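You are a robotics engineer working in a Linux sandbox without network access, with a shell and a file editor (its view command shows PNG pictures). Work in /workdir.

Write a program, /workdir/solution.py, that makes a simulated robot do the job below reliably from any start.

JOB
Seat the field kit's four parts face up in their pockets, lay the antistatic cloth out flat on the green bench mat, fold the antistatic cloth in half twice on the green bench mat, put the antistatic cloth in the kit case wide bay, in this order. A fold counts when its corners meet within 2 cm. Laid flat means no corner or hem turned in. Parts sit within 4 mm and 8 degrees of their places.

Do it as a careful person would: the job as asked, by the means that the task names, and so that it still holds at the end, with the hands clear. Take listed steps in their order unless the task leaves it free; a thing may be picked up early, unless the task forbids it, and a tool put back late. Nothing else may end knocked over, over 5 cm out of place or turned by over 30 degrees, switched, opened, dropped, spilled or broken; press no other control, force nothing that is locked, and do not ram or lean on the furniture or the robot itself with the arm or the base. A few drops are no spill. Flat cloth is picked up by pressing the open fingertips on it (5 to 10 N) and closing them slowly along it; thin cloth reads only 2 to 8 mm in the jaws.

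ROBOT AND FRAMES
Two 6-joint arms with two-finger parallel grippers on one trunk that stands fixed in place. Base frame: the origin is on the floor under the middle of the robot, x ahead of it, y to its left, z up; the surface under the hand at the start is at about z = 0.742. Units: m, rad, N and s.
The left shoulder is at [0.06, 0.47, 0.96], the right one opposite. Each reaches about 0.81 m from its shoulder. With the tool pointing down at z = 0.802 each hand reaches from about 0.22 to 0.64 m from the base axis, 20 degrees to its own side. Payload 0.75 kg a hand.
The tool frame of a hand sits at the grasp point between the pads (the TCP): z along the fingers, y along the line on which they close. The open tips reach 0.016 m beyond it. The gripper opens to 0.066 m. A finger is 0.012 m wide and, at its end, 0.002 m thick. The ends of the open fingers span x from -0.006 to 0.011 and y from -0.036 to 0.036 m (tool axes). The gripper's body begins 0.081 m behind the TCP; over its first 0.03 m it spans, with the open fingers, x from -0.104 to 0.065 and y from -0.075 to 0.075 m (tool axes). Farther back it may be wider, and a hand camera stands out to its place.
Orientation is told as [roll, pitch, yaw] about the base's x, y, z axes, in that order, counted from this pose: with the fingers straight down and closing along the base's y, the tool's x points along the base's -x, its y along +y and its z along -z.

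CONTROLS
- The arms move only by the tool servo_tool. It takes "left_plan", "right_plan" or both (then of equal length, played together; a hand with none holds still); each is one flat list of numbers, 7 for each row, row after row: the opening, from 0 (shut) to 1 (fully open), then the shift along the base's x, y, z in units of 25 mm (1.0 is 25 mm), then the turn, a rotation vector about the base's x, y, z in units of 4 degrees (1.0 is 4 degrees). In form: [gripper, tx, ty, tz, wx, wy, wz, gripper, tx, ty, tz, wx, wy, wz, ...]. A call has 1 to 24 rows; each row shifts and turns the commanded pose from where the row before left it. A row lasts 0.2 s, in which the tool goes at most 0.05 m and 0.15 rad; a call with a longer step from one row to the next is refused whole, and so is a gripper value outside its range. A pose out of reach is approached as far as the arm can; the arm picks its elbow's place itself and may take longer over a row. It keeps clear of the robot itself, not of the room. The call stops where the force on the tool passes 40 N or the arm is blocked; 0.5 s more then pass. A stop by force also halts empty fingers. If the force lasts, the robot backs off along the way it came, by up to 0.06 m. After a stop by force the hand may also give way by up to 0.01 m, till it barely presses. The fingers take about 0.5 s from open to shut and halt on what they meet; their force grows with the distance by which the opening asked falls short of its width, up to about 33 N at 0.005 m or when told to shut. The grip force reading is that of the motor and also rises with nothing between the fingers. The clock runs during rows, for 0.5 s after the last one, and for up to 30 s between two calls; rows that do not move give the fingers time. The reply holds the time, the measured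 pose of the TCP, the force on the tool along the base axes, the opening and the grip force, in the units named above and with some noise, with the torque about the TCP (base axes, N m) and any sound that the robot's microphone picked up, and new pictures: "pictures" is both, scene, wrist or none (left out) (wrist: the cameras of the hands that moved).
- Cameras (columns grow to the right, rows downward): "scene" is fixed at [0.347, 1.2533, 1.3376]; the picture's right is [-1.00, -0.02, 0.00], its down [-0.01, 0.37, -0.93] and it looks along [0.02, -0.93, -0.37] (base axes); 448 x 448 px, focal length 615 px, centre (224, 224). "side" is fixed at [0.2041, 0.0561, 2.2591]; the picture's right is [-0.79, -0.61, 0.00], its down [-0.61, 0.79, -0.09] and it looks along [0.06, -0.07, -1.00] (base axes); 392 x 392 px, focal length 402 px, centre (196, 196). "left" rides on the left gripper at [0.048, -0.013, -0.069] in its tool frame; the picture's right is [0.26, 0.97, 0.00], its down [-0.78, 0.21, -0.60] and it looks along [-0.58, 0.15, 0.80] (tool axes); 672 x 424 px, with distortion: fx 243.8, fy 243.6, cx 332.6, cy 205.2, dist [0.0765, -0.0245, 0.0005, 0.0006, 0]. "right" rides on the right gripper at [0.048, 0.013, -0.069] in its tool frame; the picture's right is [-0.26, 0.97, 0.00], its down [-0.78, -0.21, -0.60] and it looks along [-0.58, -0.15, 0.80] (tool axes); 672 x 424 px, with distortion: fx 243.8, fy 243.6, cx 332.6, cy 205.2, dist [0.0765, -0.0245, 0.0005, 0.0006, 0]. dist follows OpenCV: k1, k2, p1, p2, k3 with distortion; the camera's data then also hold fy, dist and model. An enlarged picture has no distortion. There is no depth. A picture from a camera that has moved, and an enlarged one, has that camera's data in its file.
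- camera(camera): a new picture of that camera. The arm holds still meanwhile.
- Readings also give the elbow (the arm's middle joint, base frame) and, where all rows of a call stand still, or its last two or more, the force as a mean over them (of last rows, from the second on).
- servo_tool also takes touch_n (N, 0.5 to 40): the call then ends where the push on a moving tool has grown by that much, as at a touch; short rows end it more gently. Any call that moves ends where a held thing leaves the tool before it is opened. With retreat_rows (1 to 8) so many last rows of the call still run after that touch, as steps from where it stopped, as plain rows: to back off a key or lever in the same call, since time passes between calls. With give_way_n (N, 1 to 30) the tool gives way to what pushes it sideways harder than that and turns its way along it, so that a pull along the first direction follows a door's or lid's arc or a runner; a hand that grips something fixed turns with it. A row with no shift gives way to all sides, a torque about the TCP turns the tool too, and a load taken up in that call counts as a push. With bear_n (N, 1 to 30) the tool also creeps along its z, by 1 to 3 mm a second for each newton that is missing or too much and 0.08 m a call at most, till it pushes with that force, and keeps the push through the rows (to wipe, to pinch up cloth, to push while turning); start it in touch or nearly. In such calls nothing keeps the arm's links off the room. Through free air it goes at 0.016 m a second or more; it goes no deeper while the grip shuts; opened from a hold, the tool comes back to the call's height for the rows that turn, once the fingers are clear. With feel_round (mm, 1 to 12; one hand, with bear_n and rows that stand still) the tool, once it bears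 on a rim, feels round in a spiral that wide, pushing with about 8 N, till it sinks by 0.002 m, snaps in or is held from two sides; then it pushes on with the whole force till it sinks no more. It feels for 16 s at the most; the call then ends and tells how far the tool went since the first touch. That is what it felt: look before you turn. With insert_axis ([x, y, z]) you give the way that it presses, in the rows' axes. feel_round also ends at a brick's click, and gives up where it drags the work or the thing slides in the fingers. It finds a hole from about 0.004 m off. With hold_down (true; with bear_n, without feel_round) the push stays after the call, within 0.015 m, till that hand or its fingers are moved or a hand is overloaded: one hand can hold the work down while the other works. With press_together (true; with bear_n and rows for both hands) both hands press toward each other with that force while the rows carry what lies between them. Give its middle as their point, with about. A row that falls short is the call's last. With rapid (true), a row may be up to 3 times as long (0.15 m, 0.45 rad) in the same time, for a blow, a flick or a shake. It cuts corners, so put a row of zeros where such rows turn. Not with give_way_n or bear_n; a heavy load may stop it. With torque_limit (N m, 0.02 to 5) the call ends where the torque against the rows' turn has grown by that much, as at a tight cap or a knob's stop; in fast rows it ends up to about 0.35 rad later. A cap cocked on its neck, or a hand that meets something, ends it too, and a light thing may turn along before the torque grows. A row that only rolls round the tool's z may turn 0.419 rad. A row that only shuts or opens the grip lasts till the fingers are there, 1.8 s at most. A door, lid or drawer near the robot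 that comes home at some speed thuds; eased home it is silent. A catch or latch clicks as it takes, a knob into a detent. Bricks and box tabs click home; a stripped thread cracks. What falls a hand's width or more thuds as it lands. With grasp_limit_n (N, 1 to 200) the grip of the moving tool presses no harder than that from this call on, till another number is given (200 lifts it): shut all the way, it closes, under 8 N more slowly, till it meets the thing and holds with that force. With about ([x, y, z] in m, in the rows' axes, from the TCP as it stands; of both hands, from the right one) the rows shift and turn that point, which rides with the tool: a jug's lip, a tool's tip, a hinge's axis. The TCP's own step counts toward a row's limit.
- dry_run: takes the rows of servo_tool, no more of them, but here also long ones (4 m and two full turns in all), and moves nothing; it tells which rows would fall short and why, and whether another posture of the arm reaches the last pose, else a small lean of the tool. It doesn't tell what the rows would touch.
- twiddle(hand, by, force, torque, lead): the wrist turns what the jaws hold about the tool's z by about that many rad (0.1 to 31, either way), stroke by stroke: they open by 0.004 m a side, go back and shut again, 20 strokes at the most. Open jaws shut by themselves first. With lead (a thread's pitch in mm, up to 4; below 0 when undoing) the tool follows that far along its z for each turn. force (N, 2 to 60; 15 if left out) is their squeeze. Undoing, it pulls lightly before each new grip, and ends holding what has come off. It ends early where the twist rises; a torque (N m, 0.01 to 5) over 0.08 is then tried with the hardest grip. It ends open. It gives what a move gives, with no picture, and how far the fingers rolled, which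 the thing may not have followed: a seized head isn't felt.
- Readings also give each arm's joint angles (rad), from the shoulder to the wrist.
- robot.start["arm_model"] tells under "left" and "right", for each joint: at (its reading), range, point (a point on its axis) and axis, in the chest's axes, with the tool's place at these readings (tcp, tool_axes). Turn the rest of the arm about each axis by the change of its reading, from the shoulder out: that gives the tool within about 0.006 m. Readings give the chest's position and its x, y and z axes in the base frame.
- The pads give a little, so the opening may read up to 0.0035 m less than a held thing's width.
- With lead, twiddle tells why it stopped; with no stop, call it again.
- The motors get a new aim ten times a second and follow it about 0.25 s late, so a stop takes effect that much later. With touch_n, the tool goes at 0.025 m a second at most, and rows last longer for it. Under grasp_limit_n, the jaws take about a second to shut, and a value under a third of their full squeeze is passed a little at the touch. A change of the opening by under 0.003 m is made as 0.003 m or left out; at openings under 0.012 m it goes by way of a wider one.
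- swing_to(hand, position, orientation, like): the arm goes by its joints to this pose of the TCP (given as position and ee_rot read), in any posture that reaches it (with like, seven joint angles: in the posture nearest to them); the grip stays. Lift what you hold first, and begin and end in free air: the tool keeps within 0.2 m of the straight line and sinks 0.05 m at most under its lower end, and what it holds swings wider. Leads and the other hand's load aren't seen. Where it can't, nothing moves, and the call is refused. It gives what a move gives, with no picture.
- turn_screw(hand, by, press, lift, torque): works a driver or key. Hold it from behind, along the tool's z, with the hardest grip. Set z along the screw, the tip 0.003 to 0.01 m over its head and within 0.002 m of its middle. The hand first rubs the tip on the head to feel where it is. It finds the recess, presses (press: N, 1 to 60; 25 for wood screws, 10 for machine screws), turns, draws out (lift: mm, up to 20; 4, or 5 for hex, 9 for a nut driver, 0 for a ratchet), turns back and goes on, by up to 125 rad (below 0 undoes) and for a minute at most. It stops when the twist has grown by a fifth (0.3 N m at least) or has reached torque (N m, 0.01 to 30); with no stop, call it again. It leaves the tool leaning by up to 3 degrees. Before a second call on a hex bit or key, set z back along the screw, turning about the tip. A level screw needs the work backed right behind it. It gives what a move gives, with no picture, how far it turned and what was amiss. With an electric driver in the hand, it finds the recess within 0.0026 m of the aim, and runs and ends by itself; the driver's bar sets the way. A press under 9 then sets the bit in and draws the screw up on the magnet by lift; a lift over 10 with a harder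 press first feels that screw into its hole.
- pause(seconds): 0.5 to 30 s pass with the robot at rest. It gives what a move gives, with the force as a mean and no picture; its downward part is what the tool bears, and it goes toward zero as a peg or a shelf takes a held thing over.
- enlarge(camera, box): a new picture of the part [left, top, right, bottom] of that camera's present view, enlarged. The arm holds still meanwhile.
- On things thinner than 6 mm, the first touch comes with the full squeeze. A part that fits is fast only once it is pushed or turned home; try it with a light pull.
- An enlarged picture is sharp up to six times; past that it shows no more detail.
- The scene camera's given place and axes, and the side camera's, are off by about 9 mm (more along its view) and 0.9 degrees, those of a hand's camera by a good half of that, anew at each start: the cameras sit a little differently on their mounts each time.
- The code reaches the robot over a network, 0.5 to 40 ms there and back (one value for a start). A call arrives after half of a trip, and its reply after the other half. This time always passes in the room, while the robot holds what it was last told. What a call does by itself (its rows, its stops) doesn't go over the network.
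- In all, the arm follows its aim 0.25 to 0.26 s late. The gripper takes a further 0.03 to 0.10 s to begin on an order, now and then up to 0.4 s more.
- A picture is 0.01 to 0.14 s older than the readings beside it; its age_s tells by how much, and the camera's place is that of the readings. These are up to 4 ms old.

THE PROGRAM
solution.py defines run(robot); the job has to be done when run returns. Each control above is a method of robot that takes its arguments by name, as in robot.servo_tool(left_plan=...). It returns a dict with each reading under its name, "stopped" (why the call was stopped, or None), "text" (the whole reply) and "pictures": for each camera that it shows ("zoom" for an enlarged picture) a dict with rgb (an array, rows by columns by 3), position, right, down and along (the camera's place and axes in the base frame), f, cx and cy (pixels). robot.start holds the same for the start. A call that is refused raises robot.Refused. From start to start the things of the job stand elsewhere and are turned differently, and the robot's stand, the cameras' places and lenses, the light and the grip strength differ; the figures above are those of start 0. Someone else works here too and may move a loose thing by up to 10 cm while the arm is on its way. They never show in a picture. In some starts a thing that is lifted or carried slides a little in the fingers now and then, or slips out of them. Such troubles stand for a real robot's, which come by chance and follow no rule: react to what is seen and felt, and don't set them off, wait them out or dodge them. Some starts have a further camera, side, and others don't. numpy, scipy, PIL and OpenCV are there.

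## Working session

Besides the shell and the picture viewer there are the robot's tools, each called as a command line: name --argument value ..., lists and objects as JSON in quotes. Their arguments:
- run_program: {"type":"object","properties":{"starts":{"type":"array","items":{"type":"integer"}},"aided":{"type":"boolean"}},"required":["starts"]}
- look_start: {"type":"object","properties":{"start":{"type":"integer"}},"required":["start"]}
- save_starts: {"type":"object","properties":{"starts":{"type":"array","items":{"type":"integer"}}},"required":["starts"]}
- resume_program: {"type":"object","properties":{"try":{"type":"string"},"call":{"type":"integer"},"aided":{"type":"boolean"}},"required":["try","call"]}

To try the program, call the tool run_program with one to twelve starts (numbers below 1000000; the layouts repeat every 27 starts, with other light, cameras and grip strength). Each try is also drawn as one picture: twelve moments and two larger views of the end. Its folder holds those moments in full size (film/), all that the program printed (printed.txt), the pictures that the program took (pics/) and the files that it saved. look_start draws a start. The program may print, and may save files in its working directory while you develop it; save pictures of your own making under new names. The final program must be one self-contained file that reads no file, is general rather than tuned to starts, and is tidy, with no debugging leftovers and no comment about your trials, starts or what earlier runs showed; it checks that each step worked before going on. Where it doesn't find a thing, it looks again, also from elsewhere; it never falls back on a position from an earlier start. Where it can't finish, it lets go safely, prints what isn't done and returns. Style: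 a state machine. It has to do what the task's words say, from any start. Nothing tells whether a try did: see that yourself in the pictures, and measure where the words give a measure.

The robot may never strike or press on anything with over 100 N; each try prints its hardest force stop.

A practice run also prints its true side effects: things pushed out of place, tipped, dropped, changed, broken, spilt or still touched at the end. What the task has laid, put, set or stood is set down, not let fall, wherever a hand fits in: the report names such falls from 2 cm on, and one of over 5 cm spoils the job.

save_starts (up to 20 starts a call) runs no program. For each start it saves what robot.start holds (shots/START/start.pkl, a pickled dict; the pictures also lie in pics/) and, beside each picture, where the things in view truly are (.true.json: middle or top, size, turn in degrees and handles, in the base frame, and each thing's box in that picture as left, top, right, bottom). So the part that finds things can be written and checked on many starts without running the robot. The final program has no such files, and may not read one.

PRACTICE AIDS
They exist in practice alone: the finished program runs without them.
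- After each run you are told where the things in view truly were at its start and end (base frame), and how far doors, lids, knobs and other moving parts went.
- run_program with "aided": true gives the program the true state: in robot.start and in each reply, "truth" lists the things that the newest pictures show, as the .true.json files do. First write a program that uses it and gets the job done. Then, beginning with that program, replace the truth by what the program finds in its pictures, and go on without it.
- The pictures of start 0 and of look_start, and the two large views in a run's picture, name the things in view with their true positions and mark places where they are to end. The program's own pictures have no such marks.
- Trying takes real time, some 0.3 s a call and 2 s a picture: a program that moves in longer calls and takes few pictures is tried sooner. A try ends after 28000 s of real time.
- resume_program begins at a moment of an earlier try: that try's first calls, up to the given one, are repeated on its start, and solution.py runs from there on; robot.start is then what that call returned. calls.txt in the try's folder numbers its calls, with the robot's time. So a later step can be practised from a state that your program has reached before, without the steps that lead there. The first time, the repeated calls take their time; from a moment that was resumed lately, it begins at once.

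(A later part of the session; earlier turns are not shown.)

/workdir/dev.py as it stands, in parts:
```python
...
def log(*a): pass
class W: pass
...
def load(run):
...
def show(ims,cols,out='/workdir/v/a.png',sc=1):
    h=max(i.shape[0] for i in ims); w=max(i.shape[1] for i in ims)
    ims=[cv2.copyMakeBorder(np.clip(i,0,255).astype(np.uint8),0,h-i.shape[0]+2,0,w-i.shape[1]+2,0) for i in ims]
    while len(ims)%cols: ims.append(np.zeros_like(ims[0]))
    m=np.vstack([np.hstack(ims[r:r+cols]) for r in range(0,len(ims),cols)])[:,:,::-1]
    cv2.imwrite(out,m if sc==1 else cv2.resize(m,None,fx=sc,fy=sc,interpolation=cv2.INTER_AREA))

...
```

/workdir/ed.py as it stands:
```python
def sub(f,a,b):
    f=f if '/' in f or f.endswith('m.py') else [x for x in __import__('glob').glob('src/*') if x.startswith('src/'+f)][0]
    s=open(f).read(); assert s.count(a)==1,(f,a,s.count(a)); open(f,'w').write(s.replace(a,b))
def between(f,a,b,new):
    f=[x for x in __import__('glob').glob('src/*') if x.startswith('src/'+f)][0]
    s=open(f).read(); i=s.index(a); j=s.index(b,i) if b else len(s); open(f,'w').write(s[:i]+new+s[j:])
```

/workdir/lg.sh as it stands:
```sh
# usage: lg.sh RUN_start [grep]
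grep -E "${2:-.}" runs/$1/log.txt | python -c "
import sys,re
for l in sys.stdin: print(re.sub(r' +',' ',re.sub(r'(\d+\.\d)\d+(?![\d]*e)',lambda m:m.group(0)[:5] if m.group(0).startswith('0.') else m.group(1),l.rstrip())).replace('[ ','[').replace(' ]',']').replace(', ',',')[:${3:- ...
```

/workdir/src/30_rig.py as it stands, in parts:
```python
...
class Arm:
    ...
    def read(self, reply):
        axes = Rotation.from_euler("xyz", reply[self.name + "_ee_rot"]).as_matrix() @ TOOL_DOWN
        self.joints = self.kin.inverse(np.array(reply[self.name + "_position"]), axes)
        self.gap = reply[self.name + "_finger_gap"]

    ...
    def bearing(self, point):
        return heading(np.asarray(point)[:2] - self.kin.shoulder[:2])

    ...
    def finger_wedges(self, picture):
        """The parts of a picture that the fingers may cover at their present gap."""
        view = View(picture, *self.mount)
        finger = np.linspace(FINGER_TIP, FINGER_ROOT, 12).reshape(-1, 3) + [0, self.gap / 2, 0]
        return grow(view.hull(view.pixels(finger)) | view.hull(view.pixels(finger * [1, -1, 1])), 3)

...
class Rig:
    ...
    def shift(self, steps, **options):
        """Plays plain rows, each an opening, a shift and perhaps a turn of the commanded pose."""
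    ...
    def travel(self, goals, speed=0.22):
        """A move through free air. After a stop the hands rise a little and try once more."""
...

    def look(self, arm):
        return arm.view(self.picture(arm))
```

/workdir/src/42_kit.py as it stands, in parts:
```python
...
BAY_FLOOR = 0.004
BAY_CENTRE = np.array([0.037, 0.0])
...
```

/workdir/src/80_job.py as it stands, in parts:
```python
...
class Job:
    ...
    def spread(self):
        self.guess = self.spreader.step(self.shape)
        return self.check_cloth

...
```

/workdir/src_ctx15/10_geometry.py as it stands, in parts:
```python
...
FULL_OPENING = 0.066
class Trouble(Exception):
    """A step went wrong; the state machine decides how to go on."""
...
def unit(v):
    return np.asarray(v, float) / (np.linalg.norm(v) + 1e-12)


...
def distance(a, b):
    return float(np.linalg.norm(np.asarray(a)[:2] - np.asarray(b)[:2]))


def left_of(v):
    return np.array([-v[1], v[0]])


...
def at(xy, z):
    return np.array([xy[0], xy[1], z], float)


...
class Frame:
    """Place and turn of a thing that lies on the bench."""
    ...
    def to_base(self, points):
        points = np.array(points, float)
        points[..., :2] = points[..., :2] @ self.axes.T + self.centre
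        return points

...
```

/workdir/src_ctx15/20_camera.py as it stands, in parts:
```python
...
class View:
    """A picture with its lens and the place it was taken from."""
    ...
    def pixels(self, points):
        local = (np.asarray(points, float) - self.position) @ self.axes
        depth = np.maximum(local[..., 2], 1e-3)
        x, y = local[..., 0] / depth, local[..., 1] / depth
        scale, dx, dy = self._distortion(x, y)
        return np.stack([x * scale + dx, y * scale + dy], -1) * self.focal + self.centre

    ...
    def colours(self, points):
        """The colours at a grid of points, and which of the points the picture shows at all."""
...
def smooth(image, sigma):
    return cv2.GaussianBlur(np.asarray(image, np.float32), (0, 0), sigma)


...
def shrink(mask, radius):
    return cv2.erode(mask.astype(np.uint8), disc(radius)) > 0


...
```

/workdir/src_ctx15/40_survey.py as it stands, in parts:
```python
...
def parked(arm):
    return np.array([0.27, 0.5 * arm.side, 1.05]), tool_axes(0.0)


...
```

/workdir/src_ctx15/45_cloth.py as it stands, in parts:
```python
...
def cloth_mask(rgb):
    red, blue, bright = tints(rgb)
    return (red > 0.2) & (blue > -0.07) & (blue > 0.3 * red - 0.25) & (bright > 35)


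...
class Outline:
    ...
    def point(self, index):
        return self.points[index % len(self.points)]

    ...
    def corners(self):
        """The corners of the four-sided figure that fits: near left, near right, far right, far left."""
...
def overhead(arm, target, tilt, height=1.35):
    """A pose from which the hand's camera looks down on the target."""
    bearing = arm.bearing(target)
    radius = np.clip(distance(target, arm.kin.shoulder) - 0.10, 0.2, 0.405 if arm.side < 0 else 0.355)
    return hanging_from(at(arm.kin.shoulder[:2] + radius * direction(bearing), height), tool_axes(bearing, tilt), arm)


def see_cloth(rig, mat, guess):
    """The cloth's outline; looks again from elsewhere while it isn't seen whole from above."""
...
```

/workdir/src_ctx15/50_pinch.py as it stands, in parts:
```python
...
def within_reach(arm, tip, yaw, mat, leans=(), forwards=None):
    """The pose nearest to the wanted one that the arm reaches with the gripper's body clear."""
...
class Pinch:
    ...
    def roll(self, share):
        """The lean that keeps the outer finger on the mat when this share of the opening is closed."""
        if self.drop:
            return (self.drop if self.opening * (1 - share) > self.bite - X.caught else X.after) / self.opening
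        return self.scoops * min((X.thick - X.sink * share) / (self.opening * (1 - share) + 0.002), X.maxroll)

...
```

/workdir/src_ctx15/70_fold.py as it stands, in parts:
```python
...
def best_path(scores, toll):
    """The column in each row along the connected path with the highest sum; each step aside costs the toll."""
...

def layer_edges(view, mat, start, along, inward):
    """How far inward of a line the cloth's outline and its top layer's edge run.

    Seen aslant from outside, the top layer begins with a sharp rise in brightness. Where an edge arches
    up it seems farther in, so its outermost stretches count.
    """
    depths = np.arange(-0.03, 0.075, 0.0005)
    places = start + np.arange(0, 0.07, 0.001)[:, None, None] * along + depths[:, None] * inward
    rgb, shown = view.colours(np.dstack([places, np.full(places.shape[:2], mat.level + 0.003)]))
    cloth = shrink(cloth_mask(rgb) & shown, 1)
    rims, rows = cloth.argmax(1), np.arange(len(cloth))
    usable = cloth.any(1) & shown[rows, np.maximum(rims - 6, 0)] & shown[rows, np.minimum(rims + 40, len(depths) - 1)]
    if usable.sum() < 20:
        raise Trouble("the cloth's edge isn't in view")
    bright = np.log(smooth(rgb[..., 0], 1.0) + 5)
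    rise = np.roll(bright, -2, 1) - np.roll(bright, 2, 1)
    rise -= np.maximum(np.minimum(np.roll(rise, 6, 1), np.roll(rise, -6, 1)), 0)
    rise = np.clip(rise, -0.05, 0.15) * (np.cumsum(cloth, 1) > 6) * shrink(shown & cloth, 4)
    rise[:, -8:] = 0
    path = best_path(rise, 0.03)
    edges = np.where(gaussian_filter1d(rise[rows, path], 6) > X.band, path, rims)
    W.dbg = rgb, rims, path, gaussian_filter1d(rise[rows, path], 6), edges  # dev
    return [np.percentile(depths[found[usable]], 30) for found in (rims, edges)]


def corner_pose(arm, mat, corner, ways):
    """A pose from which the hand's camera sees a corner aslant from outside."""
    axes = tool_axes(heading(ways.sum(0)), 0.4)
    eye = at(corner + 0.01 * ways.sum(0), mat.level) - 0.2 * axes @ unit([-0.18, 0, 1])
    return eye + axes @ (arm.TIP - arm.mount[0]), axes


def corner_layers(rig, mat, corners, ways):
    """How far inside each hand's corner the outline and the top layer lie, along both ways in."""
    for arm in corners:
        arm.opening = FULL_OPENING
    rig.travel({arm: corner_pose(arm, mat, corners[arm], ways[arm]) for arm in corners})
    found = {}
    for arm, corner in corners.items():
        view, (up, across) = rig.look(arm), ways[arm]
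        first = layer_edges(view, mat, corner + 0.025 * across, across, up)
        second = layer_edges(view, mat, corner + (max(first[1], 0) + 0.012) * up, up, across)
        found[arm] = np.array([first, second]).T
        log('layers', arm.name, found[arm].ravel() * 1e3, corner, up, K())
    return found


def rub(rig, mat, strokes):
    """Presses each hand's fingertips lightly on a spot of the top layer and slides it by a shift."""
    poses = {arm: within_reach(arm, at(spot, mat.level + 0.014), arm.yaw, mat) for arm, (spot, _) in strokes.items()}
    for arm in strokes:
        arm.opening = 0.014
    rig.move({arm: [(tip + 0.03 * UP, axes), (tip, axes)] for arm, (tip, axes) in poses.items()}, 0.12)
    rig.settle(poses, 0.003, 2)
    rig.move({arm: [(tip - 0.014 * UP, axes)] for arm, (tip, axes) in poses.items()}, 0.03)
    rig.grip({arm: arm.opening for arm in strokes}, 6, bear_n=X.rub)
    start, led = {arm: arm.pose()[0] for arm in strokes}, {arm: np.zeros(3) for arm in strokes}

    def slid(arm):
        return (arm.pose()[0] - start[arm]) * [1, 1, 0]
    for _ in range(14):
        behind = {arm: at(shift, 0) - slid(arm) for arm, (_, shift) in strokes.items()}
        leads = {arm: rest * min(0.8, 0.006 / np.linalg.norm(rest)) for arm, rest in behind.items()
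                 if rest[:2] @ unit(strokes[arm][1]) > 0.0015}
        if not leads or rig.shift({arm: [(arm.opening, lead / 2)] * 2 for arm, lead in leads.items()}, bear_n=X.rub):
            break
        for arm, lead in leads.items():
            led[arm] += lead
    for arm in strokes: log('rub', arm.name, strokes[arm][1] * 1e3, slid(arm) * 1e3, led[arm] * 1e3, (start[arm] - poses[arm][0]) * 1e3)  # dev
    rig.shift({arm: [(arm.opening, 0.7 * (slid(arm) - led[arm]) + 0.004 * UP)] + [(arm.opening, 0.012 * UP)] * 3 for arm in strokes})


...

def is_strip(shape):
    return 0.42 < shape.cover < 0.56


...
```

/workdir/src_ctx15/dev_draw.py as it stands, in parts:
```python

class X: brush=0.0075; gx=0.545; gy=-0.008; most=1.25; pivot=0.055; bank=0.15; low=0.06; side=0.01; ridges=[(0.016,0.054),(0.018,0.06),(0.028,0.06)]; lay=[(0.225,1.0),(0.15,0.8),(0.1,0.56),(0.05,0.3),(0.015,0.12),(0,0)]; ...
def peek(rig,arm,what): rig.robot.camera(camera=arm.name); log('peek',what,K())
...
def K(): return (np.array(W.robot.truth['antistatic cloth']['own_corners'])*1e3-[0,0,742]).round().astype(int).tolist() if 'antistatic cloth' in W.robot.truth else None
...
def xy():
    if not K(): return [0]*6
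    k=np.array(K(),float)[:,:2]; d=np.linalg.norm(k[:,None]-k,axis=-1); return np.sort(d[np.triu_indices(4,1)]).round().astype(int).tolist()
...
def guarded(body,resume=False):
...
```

```bash
cd /workdir && cat sx.py | head -30; python sx.py 084 40 41 42 43 44 45 47 48 49 50 51; for s in 46 49; do sh lg.sh 084_start$s 'RES BR' 250; done
```

```text
import sys,re,numpy as np
# sx.py RUN starts: corners (LT, RT, RB relative to LB) from fold 2 on
def Ks(l):
    m=re.search(r'\[\[.*?\]\]',l); return np.array(eval(m.group(0))) if m else None
for st in sys.argv[2:]:
    out=[]
    for l in open('runs/%s_start%s/log.txt'%(sys.argv[1],st)):
        w=l.split()
        if len(w)<3: continue
        if w[2]=='SEEN': flat=Ks(l)
        if w[2]=='held':
            near=np.argsort(flat[:,0]); order=[max(near[2:],key=lambda i:flat[i,1]),max(near[:2],key=lambda i:flat[i,1]),min(near[:2],key=lambda i:flat[i,1]),min(near[2:],key=lambda i:flat[i,1])]; out=[]
        if w[2] in('stow','round') or w[2:4] in(['RES','F2'],['RES','BR'],['RES','ST']):
            k=Ks(l)[order]; out.append((w[3] if w[2]=='RES' else '')+' '.join('%d,%d'%tuple((q-k[0])[:2]) for q in k[1:]))
        if w[2]=='P' and out: out.append('P%s g%s'%(w[3][0],w[8]))
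    print(st,' | '.join(out))
40 F23,4 -6,-3 -8,-8 | Pr g0.0041 | -1,4 -1,-7 1,-12 | -4,2 5,-4 10,-5 | -3,-2 7,4 10,7 | -4,-2 5,5 8,8 | BR-4,-2 5,5 8,9 | Pl g0.0063 | -2,-2 8,13 11,20 | -2,-1 7,25 10,32 | -2,-2 7,26 9,32 | -2,-1 1,27 4,32 | -1,0 1,29 4,37 | -2,-2 0,28 3,36 | ST-1,-1 1,28 4,36
41 F22,-3 9,-1 0,-14 | Pr g0.0081 | 4,0 10,-1 21,-16 | 2,3 7,8 25,10 | -3,2 -5,9 0,27 | -3,3 -5,9 3,25 | BR-3,2 -5,8 3,25 | Pl g0.0041 | 0,3 -2,10 2,29 | 0,2 -2,9 2,26 | -1,2 -3,8 -1,25 | -1,-5 -5,-6 -5,11 | -2,3 -7,10 -7,26 | -2,3 -6,11 -6,27 | ST-2,3 -6,11 -6,27
42 F219,-9 7,6 2,-3 | Pr g0.0032 | 23,6 4,8 12,-1 | 9,23 -4,9 8,11 | -16,18 -10,0 -6,11 | -17,18 -10,0 -6,11 | BR-17,18 -10,0 -6,11 | Pl g0.003 | -17,16 -11,-1 -13,16 | -17,17 -11,-1 -18,19 | -17,16 -11,-1 -19,18 | -19,12 -11,-3 -24,12 | -20,12 -11,-4 -24,13 | -20,12 -12,-4 -24,13 | ST-20,12 -12,-4 -24,12
43 F21,-2 -5,3 1,-1 | Pr g0.0028 | 0,0 -7,-1 3,-5 | 0,0 -3,-6 7,-1 | 0,0 4,-5 4,6 | 0,0 4,-5 5,6 | BR0,0 4,-6 5,5 | Pl g0.0085 | 0,0 4,-5 5,6 | 0,0 4,-5 10,12 | 0,1 4,-5 11,14 | 0,0 4,-6 13,16 | 0,-1 4,-5 13,18 | 0,0 4,-4 14,18 | ST0,0 4,-4 14,17
44 F22,3 2,-1 2,-6 | Pr g0.0035 | -1,2 5,-1 8,-5 | -2,1 4,3 9,4 | -2,-2 -2,5 -1,9 | -2,-1 -2,5 -1,9 | BR-1,-2 -2,4 -1,9 | Pl g0.0038 | -2,-3 1,6 1,11 | -2,-3 1,6 0,10 | -1,-4 1,6 0,9 | -3,-1 1,-4 -1,-7 | -1,-4 -1,5 -4,6 | -1,-3 0,6 -4,7 | ST-1,-4 0,5 -4,6
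45 F20,-4 3,-3 5,-6 | Pr g0.0084 | 2,-1 3,1 8,-4 | 2,2 1,4 8,5 | -1,2 -3,3 0,10 | 0,3 -3,3 0,10 | BR0,2 -3,3 0,10 | Pl g0.0088 | 0,2 -3,3 1,10 | 0,2 -3,2 2,13 | 0,2 -3,2 3,13 | 0,1 -2,1 2,12 | -2,0 -5,0 4,15 | -2,0 -5,1 4,14 | ST-2,0 -5,0 4,14
47 F2-3,-1 -1,3 6,-3 | Pr g0.0088 | 0,-2 -2,1 13,-1 | 1,-2 -4,-1 7,10 | 3,1 1,-4 -5,9 | 2,-1 0,-6 -6,8 | BR2,-1 0,-6 -6,7 | Pl g0.009 | 2,-1 0,-6 -5,8 | 2,-1 0,-5 -5,16 | 2,-1 -1,-5 -2,18 | 3,-1 1,-3 1,10 | 1,-1 -1,-5 -3,20 | 1,-2 -2,-5 -3,20 | ST0,-2 -2,-5 -3,20
48 F2-8,-2 4,7 4,5 | Pr g0.003 | -4,-7 -3,7 3,-16 | 5,-7 -7,1 15,-7 | 8,1 -4,-6 12,10 | 8,1 -5,-5 13,10 | BR8,1 -5,-5 12,9 | Pl g0.0078 | 8,-1 -4,-5 16,7 | 8,0 -4,-7 18,13 | 7,1 -4,-7 17,16 | 8,1 -2,-7 17,17 | 4,-1 -5,-7 14,17 | 3,-2 -5,-8 15,16 | ST3,-2 -5,-7 14,15
49 F22,-11 13,3 3,-9 | Pr g0.0029 | 9,-5 8,12 19,-7 | 9,5 -4,13 17,12 | 0,10 -14,2 -2,21 | -1,10 -15,2 -2,20 | BR-1,10 -14,2 -2,20 | Pl g0.0022 | -1,10 -14,3 0,22 | -1,10 -14,4 4,31 | -1,10 -14,4 3,30 | -1,6 -14,2 4,22 | -1,8 -15,0 2,31 | -2,8 -16,0 3,31 | ST-2,8 -16,0 3,31
50 F29,3 -2,0 3,-2 | Pr g0.0036 | 3,9 1,-1 12,-3 | -5,8 1,2 10,10 | -9,-1 -1,3 -5,15 | -10,-1 -1,3 -4,15 | BR-10,-1 -1,3 -3,15 | Pl g0.003 | -10,1 -3,7 -3,15 | -8,3 -2,8 -1,15 | -8,2 -3,8 -3,14 | -6,0 -3,5 -2,13 | -7,2 -4,8 -3,16 | -7,2 -5,8 -4,16 | ST-7,2 -5,8 -4,16
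51 F21,-1 6,-2 6,-8 | Pr g0.0088 | 0,0 4,4 15,-2 | 0,1 -1,5 9,12 | 0,0 -5,-1 -6,12 | -1,0 -6,0 -6,12 | BR-1,0 -6,0 -6,11 | Pl g0.0031 | -1,0 -6,1 -7,16 | -1,-1 -7,0 -9,16 | -1,0 -7,-1 -10,15 | -1,-2 -6,-9 -11,-9 | -2,-2 -9,-5 -14,11 | -2,-3 -9,-6 -14,11 | ST-2,-3 -9,-6 -14,10
750 t838 RES BR [[572,-101,13],[573,-108,6],[567,-111,5],[571,-112,10]] [[484,80],[425,-64],[568,-109],[614,70]] 0.198
926 t1054 RES BR [[561,-134,9],[566,-140,4],[554,-139,3],[565,-141,10]] [[520,76],[436,-75],[573,-135],[631,32]] 0.196
1575 t1856 RES BR [[592,-92,22],[580,-110,3],[593,-102,8],[594,-112,1]] [[467,95],[430,-67],[597,-103],[640,77]] 0.251
```

```bash
cd /workdir && cat z2.py | head -20; python z2.py 4 380 -1 084_start40 084_start41 084_start42 084_start43 084_start45 084_start47 084_start48 084_start49 084_start51 084_start50 084_start44; ls runs/084_start41/pics | tail -8
```

```text
from dev import *
import re
# z2.py COLS WIDTH SEL RUN... : chosen enlargements (SEL = comma list of indices among enlargements / 'T' = right picture after take)
ims=[]; w=int(sys.argv[2])
for sel in sys.argv[3].split(','):
  for run in sys.argv[4:]:
    L,extra=pickle.load(open('runs/%s/log.pkl'%run,'rb'))
    if sel=='T':
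        t=int(re.search(r'(\d+) t\d+ taken',open('runs/%s/log.txt'%run).read()).group(1)); r=[r for n,kw,r in L[:t+1] if n=='camera' and kw['camera']=='right'][-1]
        im=cv2.imdecode(r['pictures']['right']['rgb'],1)[110:290,200:477][::-1,::-1]
    else:
        n,kw,r=[x for x in L if x[0]=='enlarge' and (sel!='L' or x[1]['camera']=='left')][int(sel.replace('L','0'))]
        im=cv2.imdecode(r['pictures']['zoom']['rgb'],1); im=im[im.shape[0]//7:-im.shape[0]//5] if kw['camera']=='scene' else im[::-1,::-1]
    ims.append(cv2.resize(np.float32(im),(w,int(w*0.65)),interpolation=cv2.INTER_AREA))
show(ims,int(sys.argv[1]))
990_left.json
990_left.png
992_left.json
992_left.png
993_zoom.json
993_zoom.png
997_left.json
997_left.png
```

View /workdir/v/a.png

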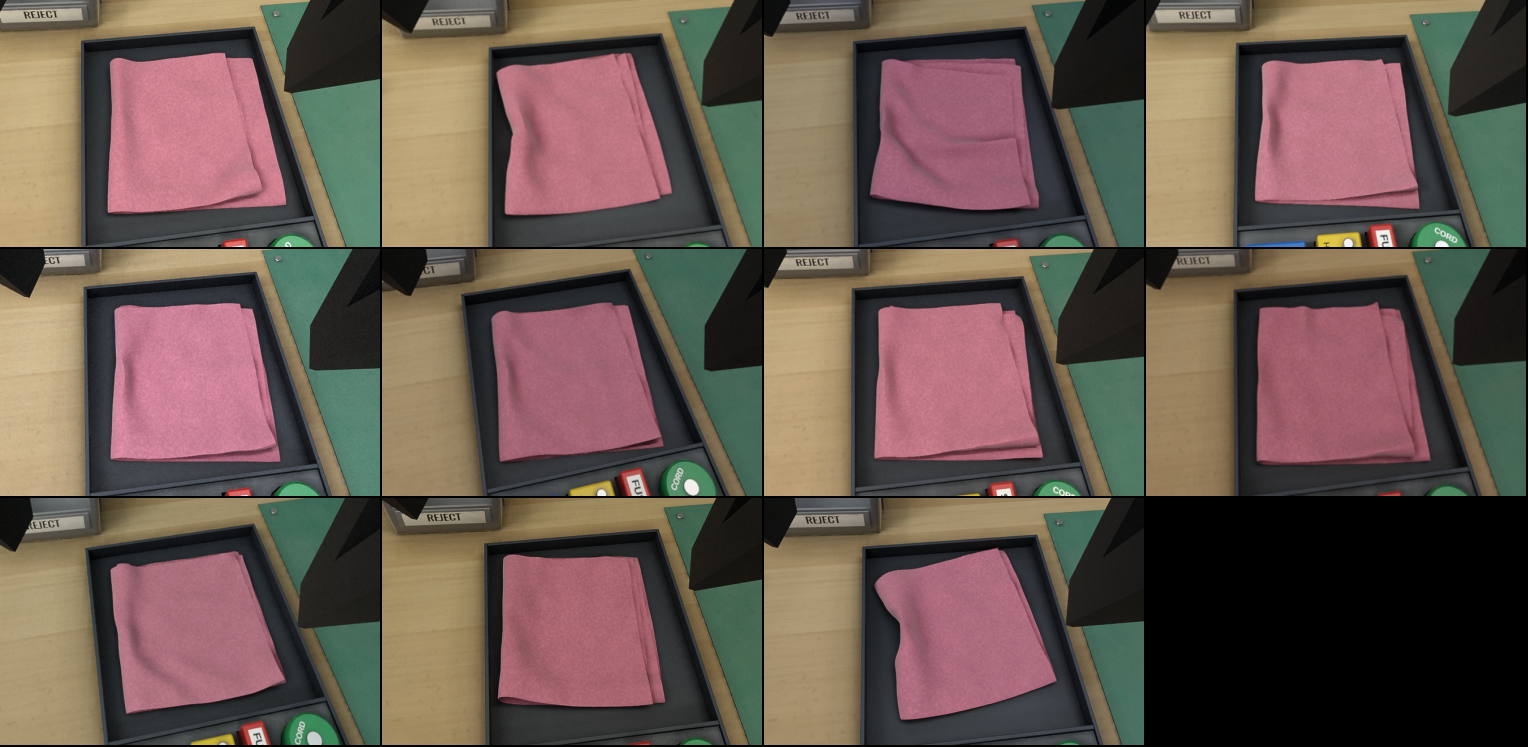

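```bash
cd /workdir && grep -l "res.py" *.py *.sh | head; cat mkres.py 2>/dev/null | cut -c1-260; cat r2m.py | cut -c1-220; sed -n '/^def see_cloth/,$p' src/45_cloth.py; for s in 40 47 48 49; do sh lg.sh 084_start$s 'STATE' 60 | tail -5 | tr '\n' ';'; echo; done; nproc
```

```text
mkres.py
from dev import *
import base64,zlib
D=[]
for name in sys.argv[1:]:
    L,rig,V,extra=load(name)
    st={k:v for k,v in L[0][2].items() if k not in('text','truth')}; st['pictures']={c:{k:(v.tolist() if hasattr(v,'tolist') else v) for k,v in p.items() if k!='rgb'} for c,p in st['pictures'].items()}
    keys=np.array([[r['time'],*r['left_position'],*r['right_position']] for n,kw,r in L if 'left_position' in r],np.float32)
    D.append((name,keys,st,extra['mat'],{a.name:(a.offsets,a.mount,a.gains,np.packbits(a.fingers).tobytes(),a.fingers.shape) for a in rig.arms},{k:v for k,v in extra.items() if k not in('left','right','mat')}))
    print(name,[(i,n[0]) for i,(n,kw,r) in enumerate(L)][-6:])
open('res.py','w').write('''
def resumed(robot):
    import base64,zlib
    D=pickle.loads(zlib.decompress(base64.b64decode(%r)))
    r=robot.pause(seconds=0.5); key=np.array([r['time'],*r['left_position'],*r['right_position']])
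    W.name,_,robot.start,m,A,W.more=min(D,key=lambda d:(abs(d[1]-key)@[0.001,1,1,1,1,1,1]).min()); rig=Rig(robot); log('resumed',W.name)
    for a in rig.arms:
        a.offsets,a.mount,a.gains,f,sh=A[a.name]; a.fingers=np.unpackbits(np.frombuffer(f,np.uint8))[:sh[0]*sh[1]].reshape(sh)>0
        a.read(r); a.opening=FULL_OPENING if a.gap>0.06 else (0 if a.gap<0.01 else a.gap)
    return rig,Mat(*m)
'''%base64.b64encode(zlib.compress(pickle.dumps(D))))
X.show=0.5
def body(rig,mat):
    L,R=rig.arms
    sh=see_cloth(rig,mat,np.array([0.41,-0.18])); rig.travel({L:parked(L)})
    g=bring_round(rig,mat,crease_pinches(sh,-1.57)); p=1.25; sh=see_cloth(rig,mat,g); zoom(rig,R,sh.centre,0.3); W.hist+=[sh.cover,K(),xy()[-1],spread()[-1]]; log('BR',sh.corners().ravel(),heading(-crease_pinches(sh,p)[0
    rig.travel({R:parked(R)}); g=stow(rig,mat,sh,crease_pinches(sh,p)); sh=see_cloth(rig,mat,g); zoom(rig,L,sh.centre,0.3); W.hist+=[K(),xy()[-1],spread()[-1],lies_in_bay(sh,mat)]
run=guarded(body,True)
def see_cloth(rig, mat, guess):
    """The cloth's outline; looks again from elsewhere while it isn't seen whole from above."""
    left, right = rig.arms
    left.opening = right.opening = FULL_OPENING
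    rig.travel({left: overhead(left, mat.centre + [-0.05, 0.05], 0.15), right: overhead(right, guess, -0.15)})
    views = [rig.look(left)]
    if guess[1] > mat.left:
        rig.travel({left: overhead(left, guess, 0.1)})
        views.append(rig.look(left))
    for elsewhere in (mat.centre + [0, -0.35], mat.centre, mat.centre + [0.1, 0.15], None):
        for tilt in (-0.15, 0.25):
            rig.travel({right: overhead(right, guess, tilt)})
            views.append(rig.look(right))
        chart, cloth, _ = chart_cloth(views, mat)
        patches = blobs(cloth, 3000)
        shape = Outline(chart.places(outline(patches[0]))) if patches else None
        if shape and (elsewhere is None or distance(shape.centre, guess) < 0.15):
            seen(rig, shape)  # dev
            return shape
        guess = shape.centre if shape else elsewhere
    raise Trouble("the cloth isn't to be seen")


def glance(rig, arm, mat, target):
    """The cloth's outline as one hand sees it from above the target."""
    arm.opening = FULL_OPENING
    rig.travel({arm: overhead(arm, target, 0.15, 1.28)})
    chart, cloth, _ = chart_cloth([rig.look(arm)], mat)
    patches = blobs(cloth, 3000)
    if not patches:
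        raise Trouble("the cloth isn't to be seen")
    seen(rig, None)  # dev
    return Outline(chart.places(outline(patches[0])))
575 t649 STATE check_cloth;587 t657 STATE stow;614 t698 STATE check_cloth;626 t708 STATE stow;666 t756 STATE check_cloth;
620 t681 STATE check_cloth;632 t689 STATE stow;663 t730 STATE check_cloth;675 t740 STATE stow;711 t781 STATE check_cloth;
629 t674 STATE check_cloth;641 t682 STATE stow;673 t726 STATE check_cloth;685 t736 STATE stow;721 t777 STATE check_cloth;
1526 t1798 STATE check_cloth;1538 t1806 STATE stow;1566 t1847 STATE check_cloth;1578 t1857 STATE stow;1614 t1899 STATE check_cloth;
2
```

```bash
cd /workdir && cat > z3.py <<'EOF'
from dev import *
import re
# z3.py COLS WIDTH TAG RUN... : first enlargement after 'RES TAG'
ims=[]; w=int(sys.argv[2])
for tag in sys.argv[3].split(','):
  for run in sys.argv[4:]:
    L,extra=pickle.load(open('runs/%s/log.pkl'%run,'rb'))
    m=re.search(r'(\d+) t\d+ RES '+tag,open('runs/%s/log.txt'%run).read())
    if not m: continue
    n,kw,r=[x for x in L[int(m.group(1)):] if x[0]=='enlarge'][0]
    im=cv2.imdecode(r['pictures']['zoom']['rgb'],1)[::-1,::-1]
    ims.append(cv2.resize(np.float32(im),(w,int(w*0.65)),interpolation=cv2.INTER_AREA))
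show(ims,int(sys.argv[1]))
EOF
python z3.py 6 250 F2,BR 084_start46 084_start49 084_start40 084_start41 084_start48 084_start43; for s in 46 49; do sh lg.sh 084_start$s ' P right|slid right' 200 | grep -B1 'scoop 0.032' | head -2; done
```

```text
732 t811 slid right -0.000 0.014 0.02 across -0.000 5 0.002 0.031 [7,10,11,11,11,14]
734 t813 P right scoop 0.032 tilt 0.05 0.003 OK
908 t1027 slid right 0.000 0.014 0.02 across -0.000 5 0.002 0.032 [7,9,12,12,11,14]
910 t1029 P right scoop 0.032 tilt 0.05 0.009 OK
```

View /workdir/v/a.png

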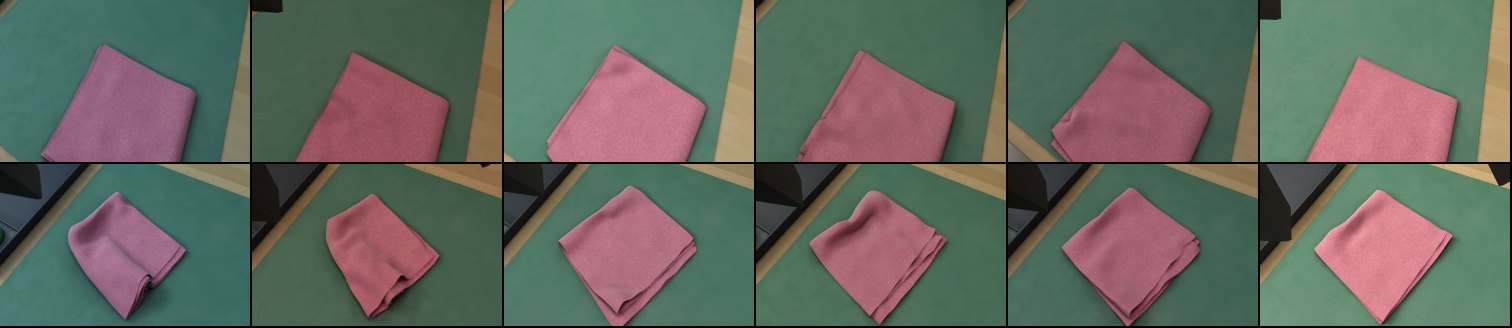

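```bash
cd /workdir && sed -n '/^class View/,/^def tints/p' src/20_camera.py | head -75; sed -n '/def view/,/^class Rig/p' src/30_rig.py; sed -n '/^def overhead/,/^def [a-z]/p' src/40_survey.py src/30_rig.py; cat runs/084_start41/pics/993_zoom.json; cat runs/084_start41/pics/992_left.json | tr -d ' \n'; cat dev.py | cut -c1-200
```

```text
class View:
    """A picture with its lens and the place it was taken from."""

    def __init__(self, picture, position, axes):
        self.rgb = np.asarray(picture["rgb"], np.float32)
        self.position, self.axes = position, axes
        self.focal = np.array([picture["f"], picture.get("fy", picture["f"])])
        self.centre = np.array([picture["cx"], picture["cy"]]) - 0.5
        self.hidden = None
        self.lens = np.array(picture.get("dist", np.zeros(5)), float)

    def _distortion(self, x, y):
        k1, k2, p1, p2, k3 = self.lens
        r2 = np.minimum(x * x + y * y, 3.0)
        return (1 + r2 * (k1 + r2 * (k2 + r2 * k3)),
                2 * p1 * x * y + p2 * (r2 + 2 * x * x), 2 * p2 * x * y + p1 * (r2 + 2 * y * y))

    def pixels(self, points):
        local = (np.asarray(points, float) - self.position) @ self.axes
        depth = np.maximum(local[..., 2], 1e-3)
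        x, y = local[..., 0] / depth, local[..., 1] / depth
        scale, dx, dy = self._distortion(x, y)
        return np.stack([x * scale + dx, y * scale + dy], -1) * self.focal + self.centre

    def rays(self, pixels):
        """Lines of sight in the camera's own axes."""
        seen = (np.asarray(pixels, float) - self.centre) / self.focal
        x, y = seen[..., 0], seen[..., 1]
        for _ in range(10):
            scale, dx, dy = self._distortion(x, y)
            x, y = (seen[..., 0] - dx) / scale, (seen[..., 1] - dy) / scale
        return np.stack([x, y, np.ones_like(x)], -1)

    def on_level(self, pixels, z):
        return meet_level(self.position, self.rays(pixels) @ self.axes.T, z)

    def inside(self, pixels, margin=0):
        rows, columns = self.rgb.shape[:2]
        return np.all((pixels >= margin) & (pixels <= np.array([columns, rows]) - 1 - margin), -1)

    def hull(self, pixels):
        """A mask of the convex area that these pixels span."""
        mask = np.zeros(self.rgb.shape[:2], np.uint8)
        return cv2.fillConvexPoly(mask, cv2.convexHull(np.round(pixels).astype(np.int32)), 1) > 0

    def colours(self, points):
        """The colours at a grid of points, and which of the points the picture shows at all."""
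        pixels = self.pixels(points).astype(np.float32)
        shown = self.inside(pixels, 1) & ((points - self.position) @ self.axes[:, 2] > 0.02)
        if self.hidden is not None:
            shown &= cv2.remap(self.hidden.astype(np.uint8), pixels, None, cv2.INTER_NEAREST) == 0
        return cv2.remap(self.rgb, pixels, None, cv2.INTER_LINEAR), shown


def meet_level(origin, rays, z):
    return origin + rays * ((z - origin[2]) / np.minimum(rays[..., 2], -0.05))[..., None]


def sample(image, pixels):
    return map_coordinates(image, [pixels[..., 1], pixels[..., 0]], order=1, mode="nearest")


def smooth(image, sigma):
    return cv2.GaussianBlur(np.asarray(image, np.float32), (0, 0), sigma)


def disc(radius):
    return cv2.getStructuringElement(cv2.MORPH_ELLIPSE, (2 * radius + 1, 2 * radius + 1))


def grow(mask, radius):
    return cv2.dilate(mask.astype(np.uint8), disc(radius)) > 0


def shrink(mask, radius):
    def view(self, picture):
        view = View(picture, *self.eye(self.joints_at(picture)))
        view.rgb = view.rgb * self.gains
        view.hidden = self.fingers if self.gap > 0.06 and self.fingers is not None else self.finger_wedges(picture)
        return view

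    def finger_wedges(self, picture):
        """The parts of a picture that the fingers may cover at their present gap."""
        view = View(picture, *self.mount)
        finger = np.linspace(FINGER_TIP, FINGER_ROOT, 12).reshape(-1, 3) + [0, self.gap / 2, 0]
        return grow(view.hull(view.pixels(finger)) | view.hull(view.pixels(finger * [1, -1, 1])), 3)

    def rows(self, poses, opening):
        """Servo rows through the poses; each joint is led by the slack that it trails with."""
        joints = self.joints
        position, axes = self.kin.forward(joints + self.SLACK * self.trail)
        rows = []
        for pose in poses:
            wanted = joints if pose is None else self.joints_for(*pose)
            self.trail = np.clip(self.trail + (wanted - joints) / 0.003, -1, 1)
            joints = wanted
            next_position, next_axes = self.kin.forward(joints + self.SLACK * self.trail)
            shift, spin = next_position - position, turn_vector(next_axes @ axes.T)
            shift *= min(1, 0.049 / (np.linalg.norm(shift) + 1e-9))
            spin *= min(1, 0.148 / (np.linalg.norm(spin) + 1e-9))
            position, axes = position + shift, turn(spin) @ axes
            rows += [opening / FULL_OPENING, *(shift / 0.025), *(spin / np.radians(4))]
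        return [float(value) for value in rows]


def hand_gap(one, other):
    """The room between two grippers in these poses."""
    first, second = (tip + HAND_BALLS[:, :3] @ axes.T for tip, axes in (one, other))
    return (np.linalg.norm(first[:, None] - second, axis=-1) - HAND_BALLS[:, 3] - HAND_BALLS[:, 3:]).min()


class Rig:
{"position": [0.2281, -0.015, 0.9017], "right": [0.5265, 0.8442, -0.1], "down": [0.4703, -0.1912, 0.8616], "along": [0.7082, -0.5007, -0.4976], "f": 916.9, "cx": 449.8, "cy": 510.6, "age_s": 0.115}{"position":[0.2281,-0.015,0.9017],"right":[0.5265,0.8442,-0.1],"down":[0.4703,-0.1912,0.8616],"along":[0.7082,-0.5007,-0.4976],"f":243.8,"cx":332.6,"cy":205.2,"fy":243.6,"dist":[0.0765,-0.0245,0.0005,0.0006,0],"model":"radial","age_s":0.095}import glob,pickle,sys
exec([l for l in open('/workdir/src/dev_draw.py') if l.startswith('class X')][0])
def log(*a): pass
class W: pass
exec(''.join(open(f).read() for f in sorted(glob.glob('/workdir/src/[0-9]*.py'))))
np.set_printoptions(suppress=True,precision=4,linewidth=170)
class FakeRobot:
    def __init__(s,start): s.start=start
def load(run):
    L,extra=pickle.load(open(glob.glob(f'/workdir/runs/{run}')[0]+'/log.pkl','rb'))
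    for n,kw,r in L:
        for p in r['pictures'].values(): p['rgb']=cv2.imdecode(p['rgb'],1)
    st=L[0][2]
    if 'arm_model' not in st or 'left' not in st['pictures'] or 'right' not in st['pictures']: st=pickle.load(open('/workdir/shots/%s/start.pkl'%run.split('start')[1],'rb'))
    rig=Rig(FakeRobot(st))
    for a in rig.arms:
        if extra and a.name in extra: a.offsets,a.mount,a.gains=extra[a.name][:3]; a.fingers=(list(extra[a.name])+[None])[3]
    V={}
    for i,(n,kw,r) in enumerate(L):
        if 'left_position' in r: [a.read(r) for a in rig.arms]
        if n in('camera','enlarge') and kw['camera'] in('left','right'):
            a=getattr(rig,kw['camera']); V[i]=a.view(list(r['pictures'].values())[0]); V[i].pose=a.pose(); V[i].gap=a.gap; V[i].arm=a.name; V[i].truth={t['name']:t for t in r.get('truth') or []}
    return L,rig,V,extra
def ortho(v,x0,x1,y0,y1,z,res):
    X,Y=np.meshgrid(np.arange(x1,x0,-res),np.arange(y1,y0,-res),indexing='ij')
    px=v.pixels(np.stack([X,Y,np.full_like(X,z)],-1)).astype(np.float32)
    return np.clip(cv2.remap(v.rgb,px[...,0],px[...,1],cv2.INTER_CUBIC),0,255).astype(np.uint8)
def show(ims,cols,out='/workdir/v/a.png',sc=1):
    h=max(i.shape[0] for i in ims); w=max(i.shape[1] for i in ims)
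    ims=[cv2.copyMakeBorder(np.clip(i,0,255).astype(np.uint8),0,h-i.shape[0]+2,0,w-i.shape[1]+2,0) for i in ims]
    while len(ims)%cols: ims.append(np.zeros_like(ims[0]))
    m=np.vstack([np.hstack(ims[r:r+cols]) for r in range(0,len(ims),cols)])[:,:,::-1]
    cv2.imwrite(out,m if sc==1 else cv2.resize(m,None,fx=sc,fy=sc,interpolation=cv2.INTER_AREA))

def calls(L,rig,ids,arms=('left','right')):
    for i in ids:
        n,kw,r=L[i]
        if 'left_position' not in r: print(i,n); continue
        for a in rig.arms:
            if a.name in arms:
                a.read(r); p,ax=a.pose(); plan=kw.get(a.name+'_plan')
                print(i,n[:5],a.name[0],'rows',len(plan)//7 if plan else 0,'tip',p,'tilt %.2f'%np.arccos(-ax[2,2]),'q',a.joints[:3].round(2),'F',np.array(r[a.name+'_force']),'gap',a.gap,{k:v for k,v i
```

```bash
cd /workdir && cat > bz.py <<'EOF'
from dev import *
import re
ims=[]
for st in [40,41,42,43,44,45,47,48,49,50,51]:
    run='084_start%d'%st; L,rig,V,extra=load(run); txt=open('runs/%s/log.txt'%run).read()
    m=re.search(r'(\d+) t\d+ RES ST (\[\[.*?\]\]) (\[\[.*?\]\])',txt); K=np.array(eval(m.group(2)))/1e3; C=np.array(eval(m.group(3)))/1e3
    i=[j for j in V if j>=int(m.group(1)) and L[j][0]=='enlarge'][0]; v=V[i]; v.hidden=None
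    c=C[2]; up=unit(C[3]-C[2]); ac=unit(C[1]-C[2])
    a=np.arange(-0.02,0.09,0.0005); d=np.arange(-0.02,0.065,0.0005)
    P=c+a[:,None,None]*ac+d[:,None]*up
    rgb,sh=v.colours(np.dstack([P,np.full(P.shape[:2],0.749)])); im=np.clip(rgb*1.2,0,255).astype(np.uint8).copy()
    for k in K: cv2.circle(im,(int(((k[:2]-c)@up+0.02)/0.0005),int(((k[:2]-c)@ac+0.02)/0.0005)),2,(0,255,0),-1)
    b=np.log(smooth(rgb[...,0],1.0)+5); rise=np.roll(b,-2,1)-np.roll(b,2,1)
    ims.append(np.vstack([im,np.dstack([128+rise*600]*3)])); print(st,v.position,int(v.focal[0]))
show(ims,11,sc=0.8)
EOF
python bz.py
```

```text
40 [0.3557 0.3447 1.2178] 755
41 [0.3595 0.3383 1.2158] 747
42 [0.3531 0.3374 1.2185] 755
43 [0.3559 0.3502 1.2116] 780
44 [0.3608 0.3377 1.2198] 765
45 [0.3601 0.3446 1.2229] 754
47 [0.343  0.322  1.2206] 772
48 [0.3588 0.3433 1.2194] 757
49 [0.3587 0.3443 1.2143] 748
50 [0.3544 0.3469 1.224 ] 765
51 [0.345  0.3145 1.2184] 771
```

View /workdir/v/a.png

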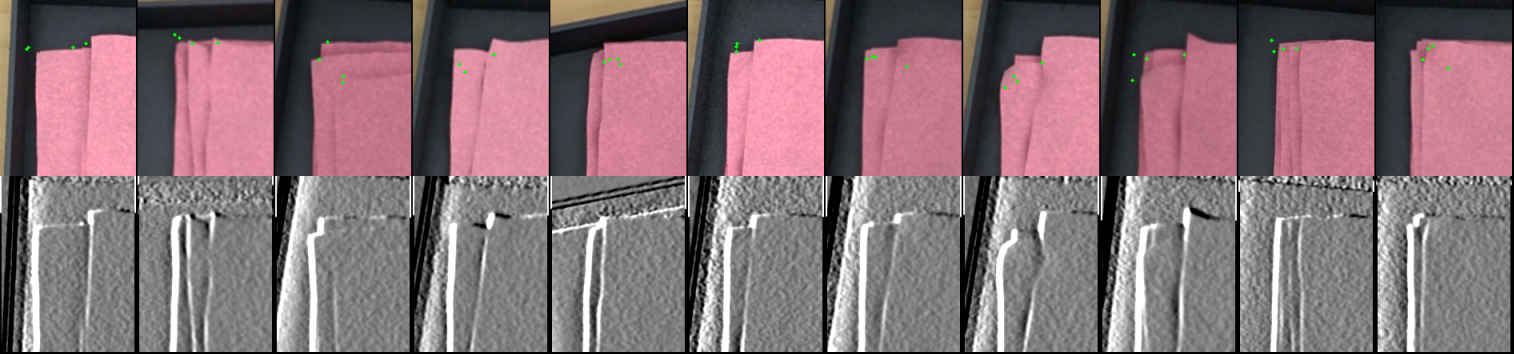

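```bash
cd /workdir && grep -n "def overhead" -A14 src/*.py | cut -d- -f3- ; cat > e2.py <<'EOF'
from ed import *
sub('30','''    def look(self, arm):
        return arm.view(self.picture(arm))''','''    def look(self, arm):
        return arm.view(self.picture(arm))

    def look_closely(self, arm, point, size):
        """An enlarged view of about this size round a point."""
        view = self.look(arm)
        half = np.array([1.58, 1.0]) * size / 2 * view.focal / np.linalg.norm(point - view.position)
        middle = np.clip(view.pixels(point), half, view.rgb.shape[1::-1] - half - 1)
        box = [int(value) for value in (*(middle - half), *(middle + half))]
        picture = self.robot.enlarge(camera=arm.name, box=box)["pictures"]["zoom"]
        closer = View(picture, view.position, view.axes)
        closer.rgb, closer.hidden = closer.rgb * arm.gains, arm.finger_wedges(picture)
        return closer''')
between('70','def layer_edges','def corner_pose','''def layer_edges(view, height, start, along, inward, length=0.07, layers=2):
    """How far inward of a line the cloth's outline and its top layer's edge run.

    Seen from outside, each layer begins with a sharp rise in brightness. Where an edge arches
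    up it seems farther in, so its outermost stretches count.
    """
    depths = np.arange(-0.03, 0.075, 0.0005)
    places = start + np.arange(0, length, 0.001)[:, None, None] * along + depths[:, None] * inward
    rgb, shown = view.colours(np.dstack([places, np.full(places.shape[:2], height)]))
    cloth = shrink(cloth_mask(rgb) & shown, 1)
    rims, rows = cloth.argmax(1), np.arange(len(cloth))
    usable = cloth.any(1) & shown[rows, np.maximum(rims - 6, 0)] & shown[rows, np.minimum(rims + 40, len(depths) - 1)]
    if usable.mean() < 0.28:
        raise Trouble("the cloth's edge isn't in view")
    bright = np.log(smooth(rgb[..., 0], 1.0) + 5)
    rise = np.roll(bright, -2, 1) - np.roll(bright, 2, 1)
    rise -= np.maximum(np.minimum(np.roll(rise, 6, 1), np.roll(rise, -6, 1)), 0)
    rise = np.clip(rise, -0.05, 0.15) * (np.cumsum(cloth, 1) > 6) * shrink(shown & cloth, 4)
    rise[:, -8:] = 0
    edges = rims
    for _ in range(layers - 1):
        path = best_path(rise, 0.03)
        log('line', np.median(depths[path]) * 1e3, rise[rows, path].mean(), np.median(depths[rims]) * 1e3)
        edges = np.where(gaussian_filter1d(rise[rows, path], 6) > X.band, path, edges)
        rise *= np.arange(len(depths)) > path[:, None] + 4
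    return [np.percentile(depths[found[usable]], 30) for found in (rims, edges)]


''')
sub('70','first = layer_edges(view, mat, corner','first = layer_edges(view, mat.level + 0.003, corner')
sub('70','second = layer_edges(view, mat, corner','second = layer_edges(view, mat.level + 0.003, corner')
sub('70','''def rub(rig, mat, strokes):
    """Presses each hand's fingertips lightly on a spot of the top layer and slides it by a shift."""
    poses = {arm: within_reach(arm, at(spot, mat.level + 0.014), arm.yaw, mat) for arm, (spot, _) in strokes.items()}''',
'''def rub(rig, mat, strokes, raised=0.0):
    """Presses each hand's fingertips lightly on a spot of the top layer and slides it by a shift."""
    poses = {arm: within_reach(arm, at(spot, mat.level + raised + 0.014), arm.yaw, mat) for arm, (spot, _) in strokes.items()}''')
sub('70','''def is_strip(shape):''','''def stowed_corner(rig, mat, corner, ways):
    """Where the lower layers and the top one have their open corners in the bay."""
    arm, (up, across) = rig.left, ways
    arm.opening = FULL_OPENING
    rig.travel({arm: overhead(arm, corner - X.vy * up, X.vt, mat.level + X.vh), rig.right: parked(rig.right)})
    height = mat.level + 0.008
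    view = rig.look_closely(arm, at(corner + 0.025 * ways.sum(0), height), 0.15)
    rim, top = layer_edges(view, height, corner + 0.015 * across, across, up, 0.035, 4)
    far_rim, far_top = layer_edges(view, height, corner + (top + 0.008) * up, up, across, 0.035, 4)
    if top - rim > 0.009:
        far_rim, _ = layer_edges(view, height, corner + (rim + 0.003) * up, up, across, top - rim - 0.006, 1)
    log('bay corner', np.array([top - rim, far_top - far_rim]) * 1e3, corner, view.position, K())
    return corner + np.array([[rim, far_rim], [top, far_top]]) @ ways


def square_up(rig, mat, shape):
    """Carrying draws the packet's top layer back. In the bay it is rubbed forward till the corners meet again."""
    arm = rig.left
    _, near, corner, beside = shape.corners()
    ways = np.array([unit(beside - corner), left_of(unit(beside - corner))])
    for _ in range(X.rubs):
        corner, top = stowed_corner(rig, mat, corner, ways)
        short = ways @ (top - corner)
        W.hist.append('q%d,%d:%d' % (*(short * 1e3), xy()[-1]))  # dev
        if short[0] < X.good and abs(short[1]) < X.good:
            break
        spot = top + X.spot @ ways
        arm.yaw = arm.bearing(spot)
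        rub(rig, mat, {arm: (spot, -(short - np.clip(short, -0.003, 0.003)) @ ways)}, BAY_FLOOR + 0.002)
    return distance(corner, top)


def is_strip(shape):''')
sub('dev_draw','class X: ','class X: vy=0.03; vt=0.0; vh=0.3; rubs=4; good=0.008; spot=np.array([0.03,0.04]); ')
EOF
python e2.py; sed -i 's/^exec(\[l for l in open/import numpy as np\nexec([l for l in open/' dev.py; grep -n "def corners" -A12 src/45_cloth.py
cat > r3m.py <<'EOF'
def body(rig,mat):
    L,R=rig.arms; mat.case=Frame(0.528,0.272,0)
    sh=see_cloth(rig,mat,mat.case.to_base(BAY_CENTRE)); W.hist+=[xy()[-1],spread()[-1]]
    square_up(rig,mat,sh); W.hist+=[K(),xy()[-1],spread()[-1]]
run=guarded(body,True)
EOF
python mkres.py 084_start40 084_start48 084_start43 084_start41 > /dev/null; sh b.sh res.py r3m.py; python chk.py; for s in 40 48 43 41; do sh lg.sh 084_start$s 'RES ST' 30; done; sed -n '666,672p' runs/084_start40/calls.txt | cut -c1-100
```

```text
src/45_cloth.py:120:def overhead(arm, target, tilt, height=1.35):
    """A pose from which the hand's camera looks down on the target."""
    bearing = arm.bearing(target)
    radius = np.clip(distance(target, arm.kin.shoulder) - 0.10, 0.2, 0.405 if arm.side < 0 else 0.355)
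    return hanging_from(at(arm.kin.shoulder[:2] + radius * direction(bearing), height), tool_axes(bearing, tilt), arm)


def see_cloth(rig, mat, guess):
    """The cloth's outline; looks again from elsewhere while it isn't seen whole from above."""
    left, right = rig.arms
    left.opening = right.opening = FULL_OPENING
    rig.travel({left: overhead(left, mat.centre + [-0.05, 0.05], 0.15), right: overhead(right, guess, -0.15)})
    views = [rig.look(left)]
    if guess[1] > mat.left:
        rig.travel({left: overhead(left, guess, 0.1)})
93:    def corners(self):
94-        """The corners of the four-sided figure that fits: near left, near right, far right, far left."""
95-        box = cv2.boxPoints(cv2.minAreaRect(self.points.astype(np.float32))).astype(float)
96-        box = box[np.argsort([heading(corner - box.mean(0)) for corner in box])]
97-        lines = []
98-        for start, end in zip(box, np.roll(box, -1, 0)):
99-            along = (self.points - start) @ (end - start) / distance(start, end) ** 2
100-            side = self.points[(along > 0.1) & (along < 0.9) & (cross(unit(end - start), self.points - start) < 0.05)]
101-            side = side if len(side) > 5 else np.array([start, end])
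102-            lines.append((side.mean(0), np.linalg.svd(side - side.mean(0))[2][0]))
103-        found = np.array([p + u * cross(q - p, v) / cross(u, v) for (p, u), (q, v) in zip(np.roll(lines, 1, 0), lines)])
104-        return np.roll(found, -np.argmax(found @ [-1, 1]), 0)
105-
unused: ['glance', 'peek', 'run']
678 t766 RES ST [[643,168,4],[
733 t786 RES ST [[649,194,9],[
762 t828 RES ST [[681,176,11],
1038 t1170 RES ST [[658,212,16
666 756.2 s servo_tool
667 758.9 s servo_tool
668 759.7 s servo_tool
669 759.7 s camera
670 761.3 s servo_tool
671 762.0 s servo_tool
672 762.0 s cameraTraceback (most recent call last):
  File "/workdir/chk.py", line 14, in <module>
    if l.startswith('class X'): exec(l,ns); print('X missing',attrs-set(vars(ns['X'])))
                                ~~~~^^^^^^
  File "<string>", line 1, in <module>
  File "<string>", line 1, in X
NameError: name 'np' is not defined
```

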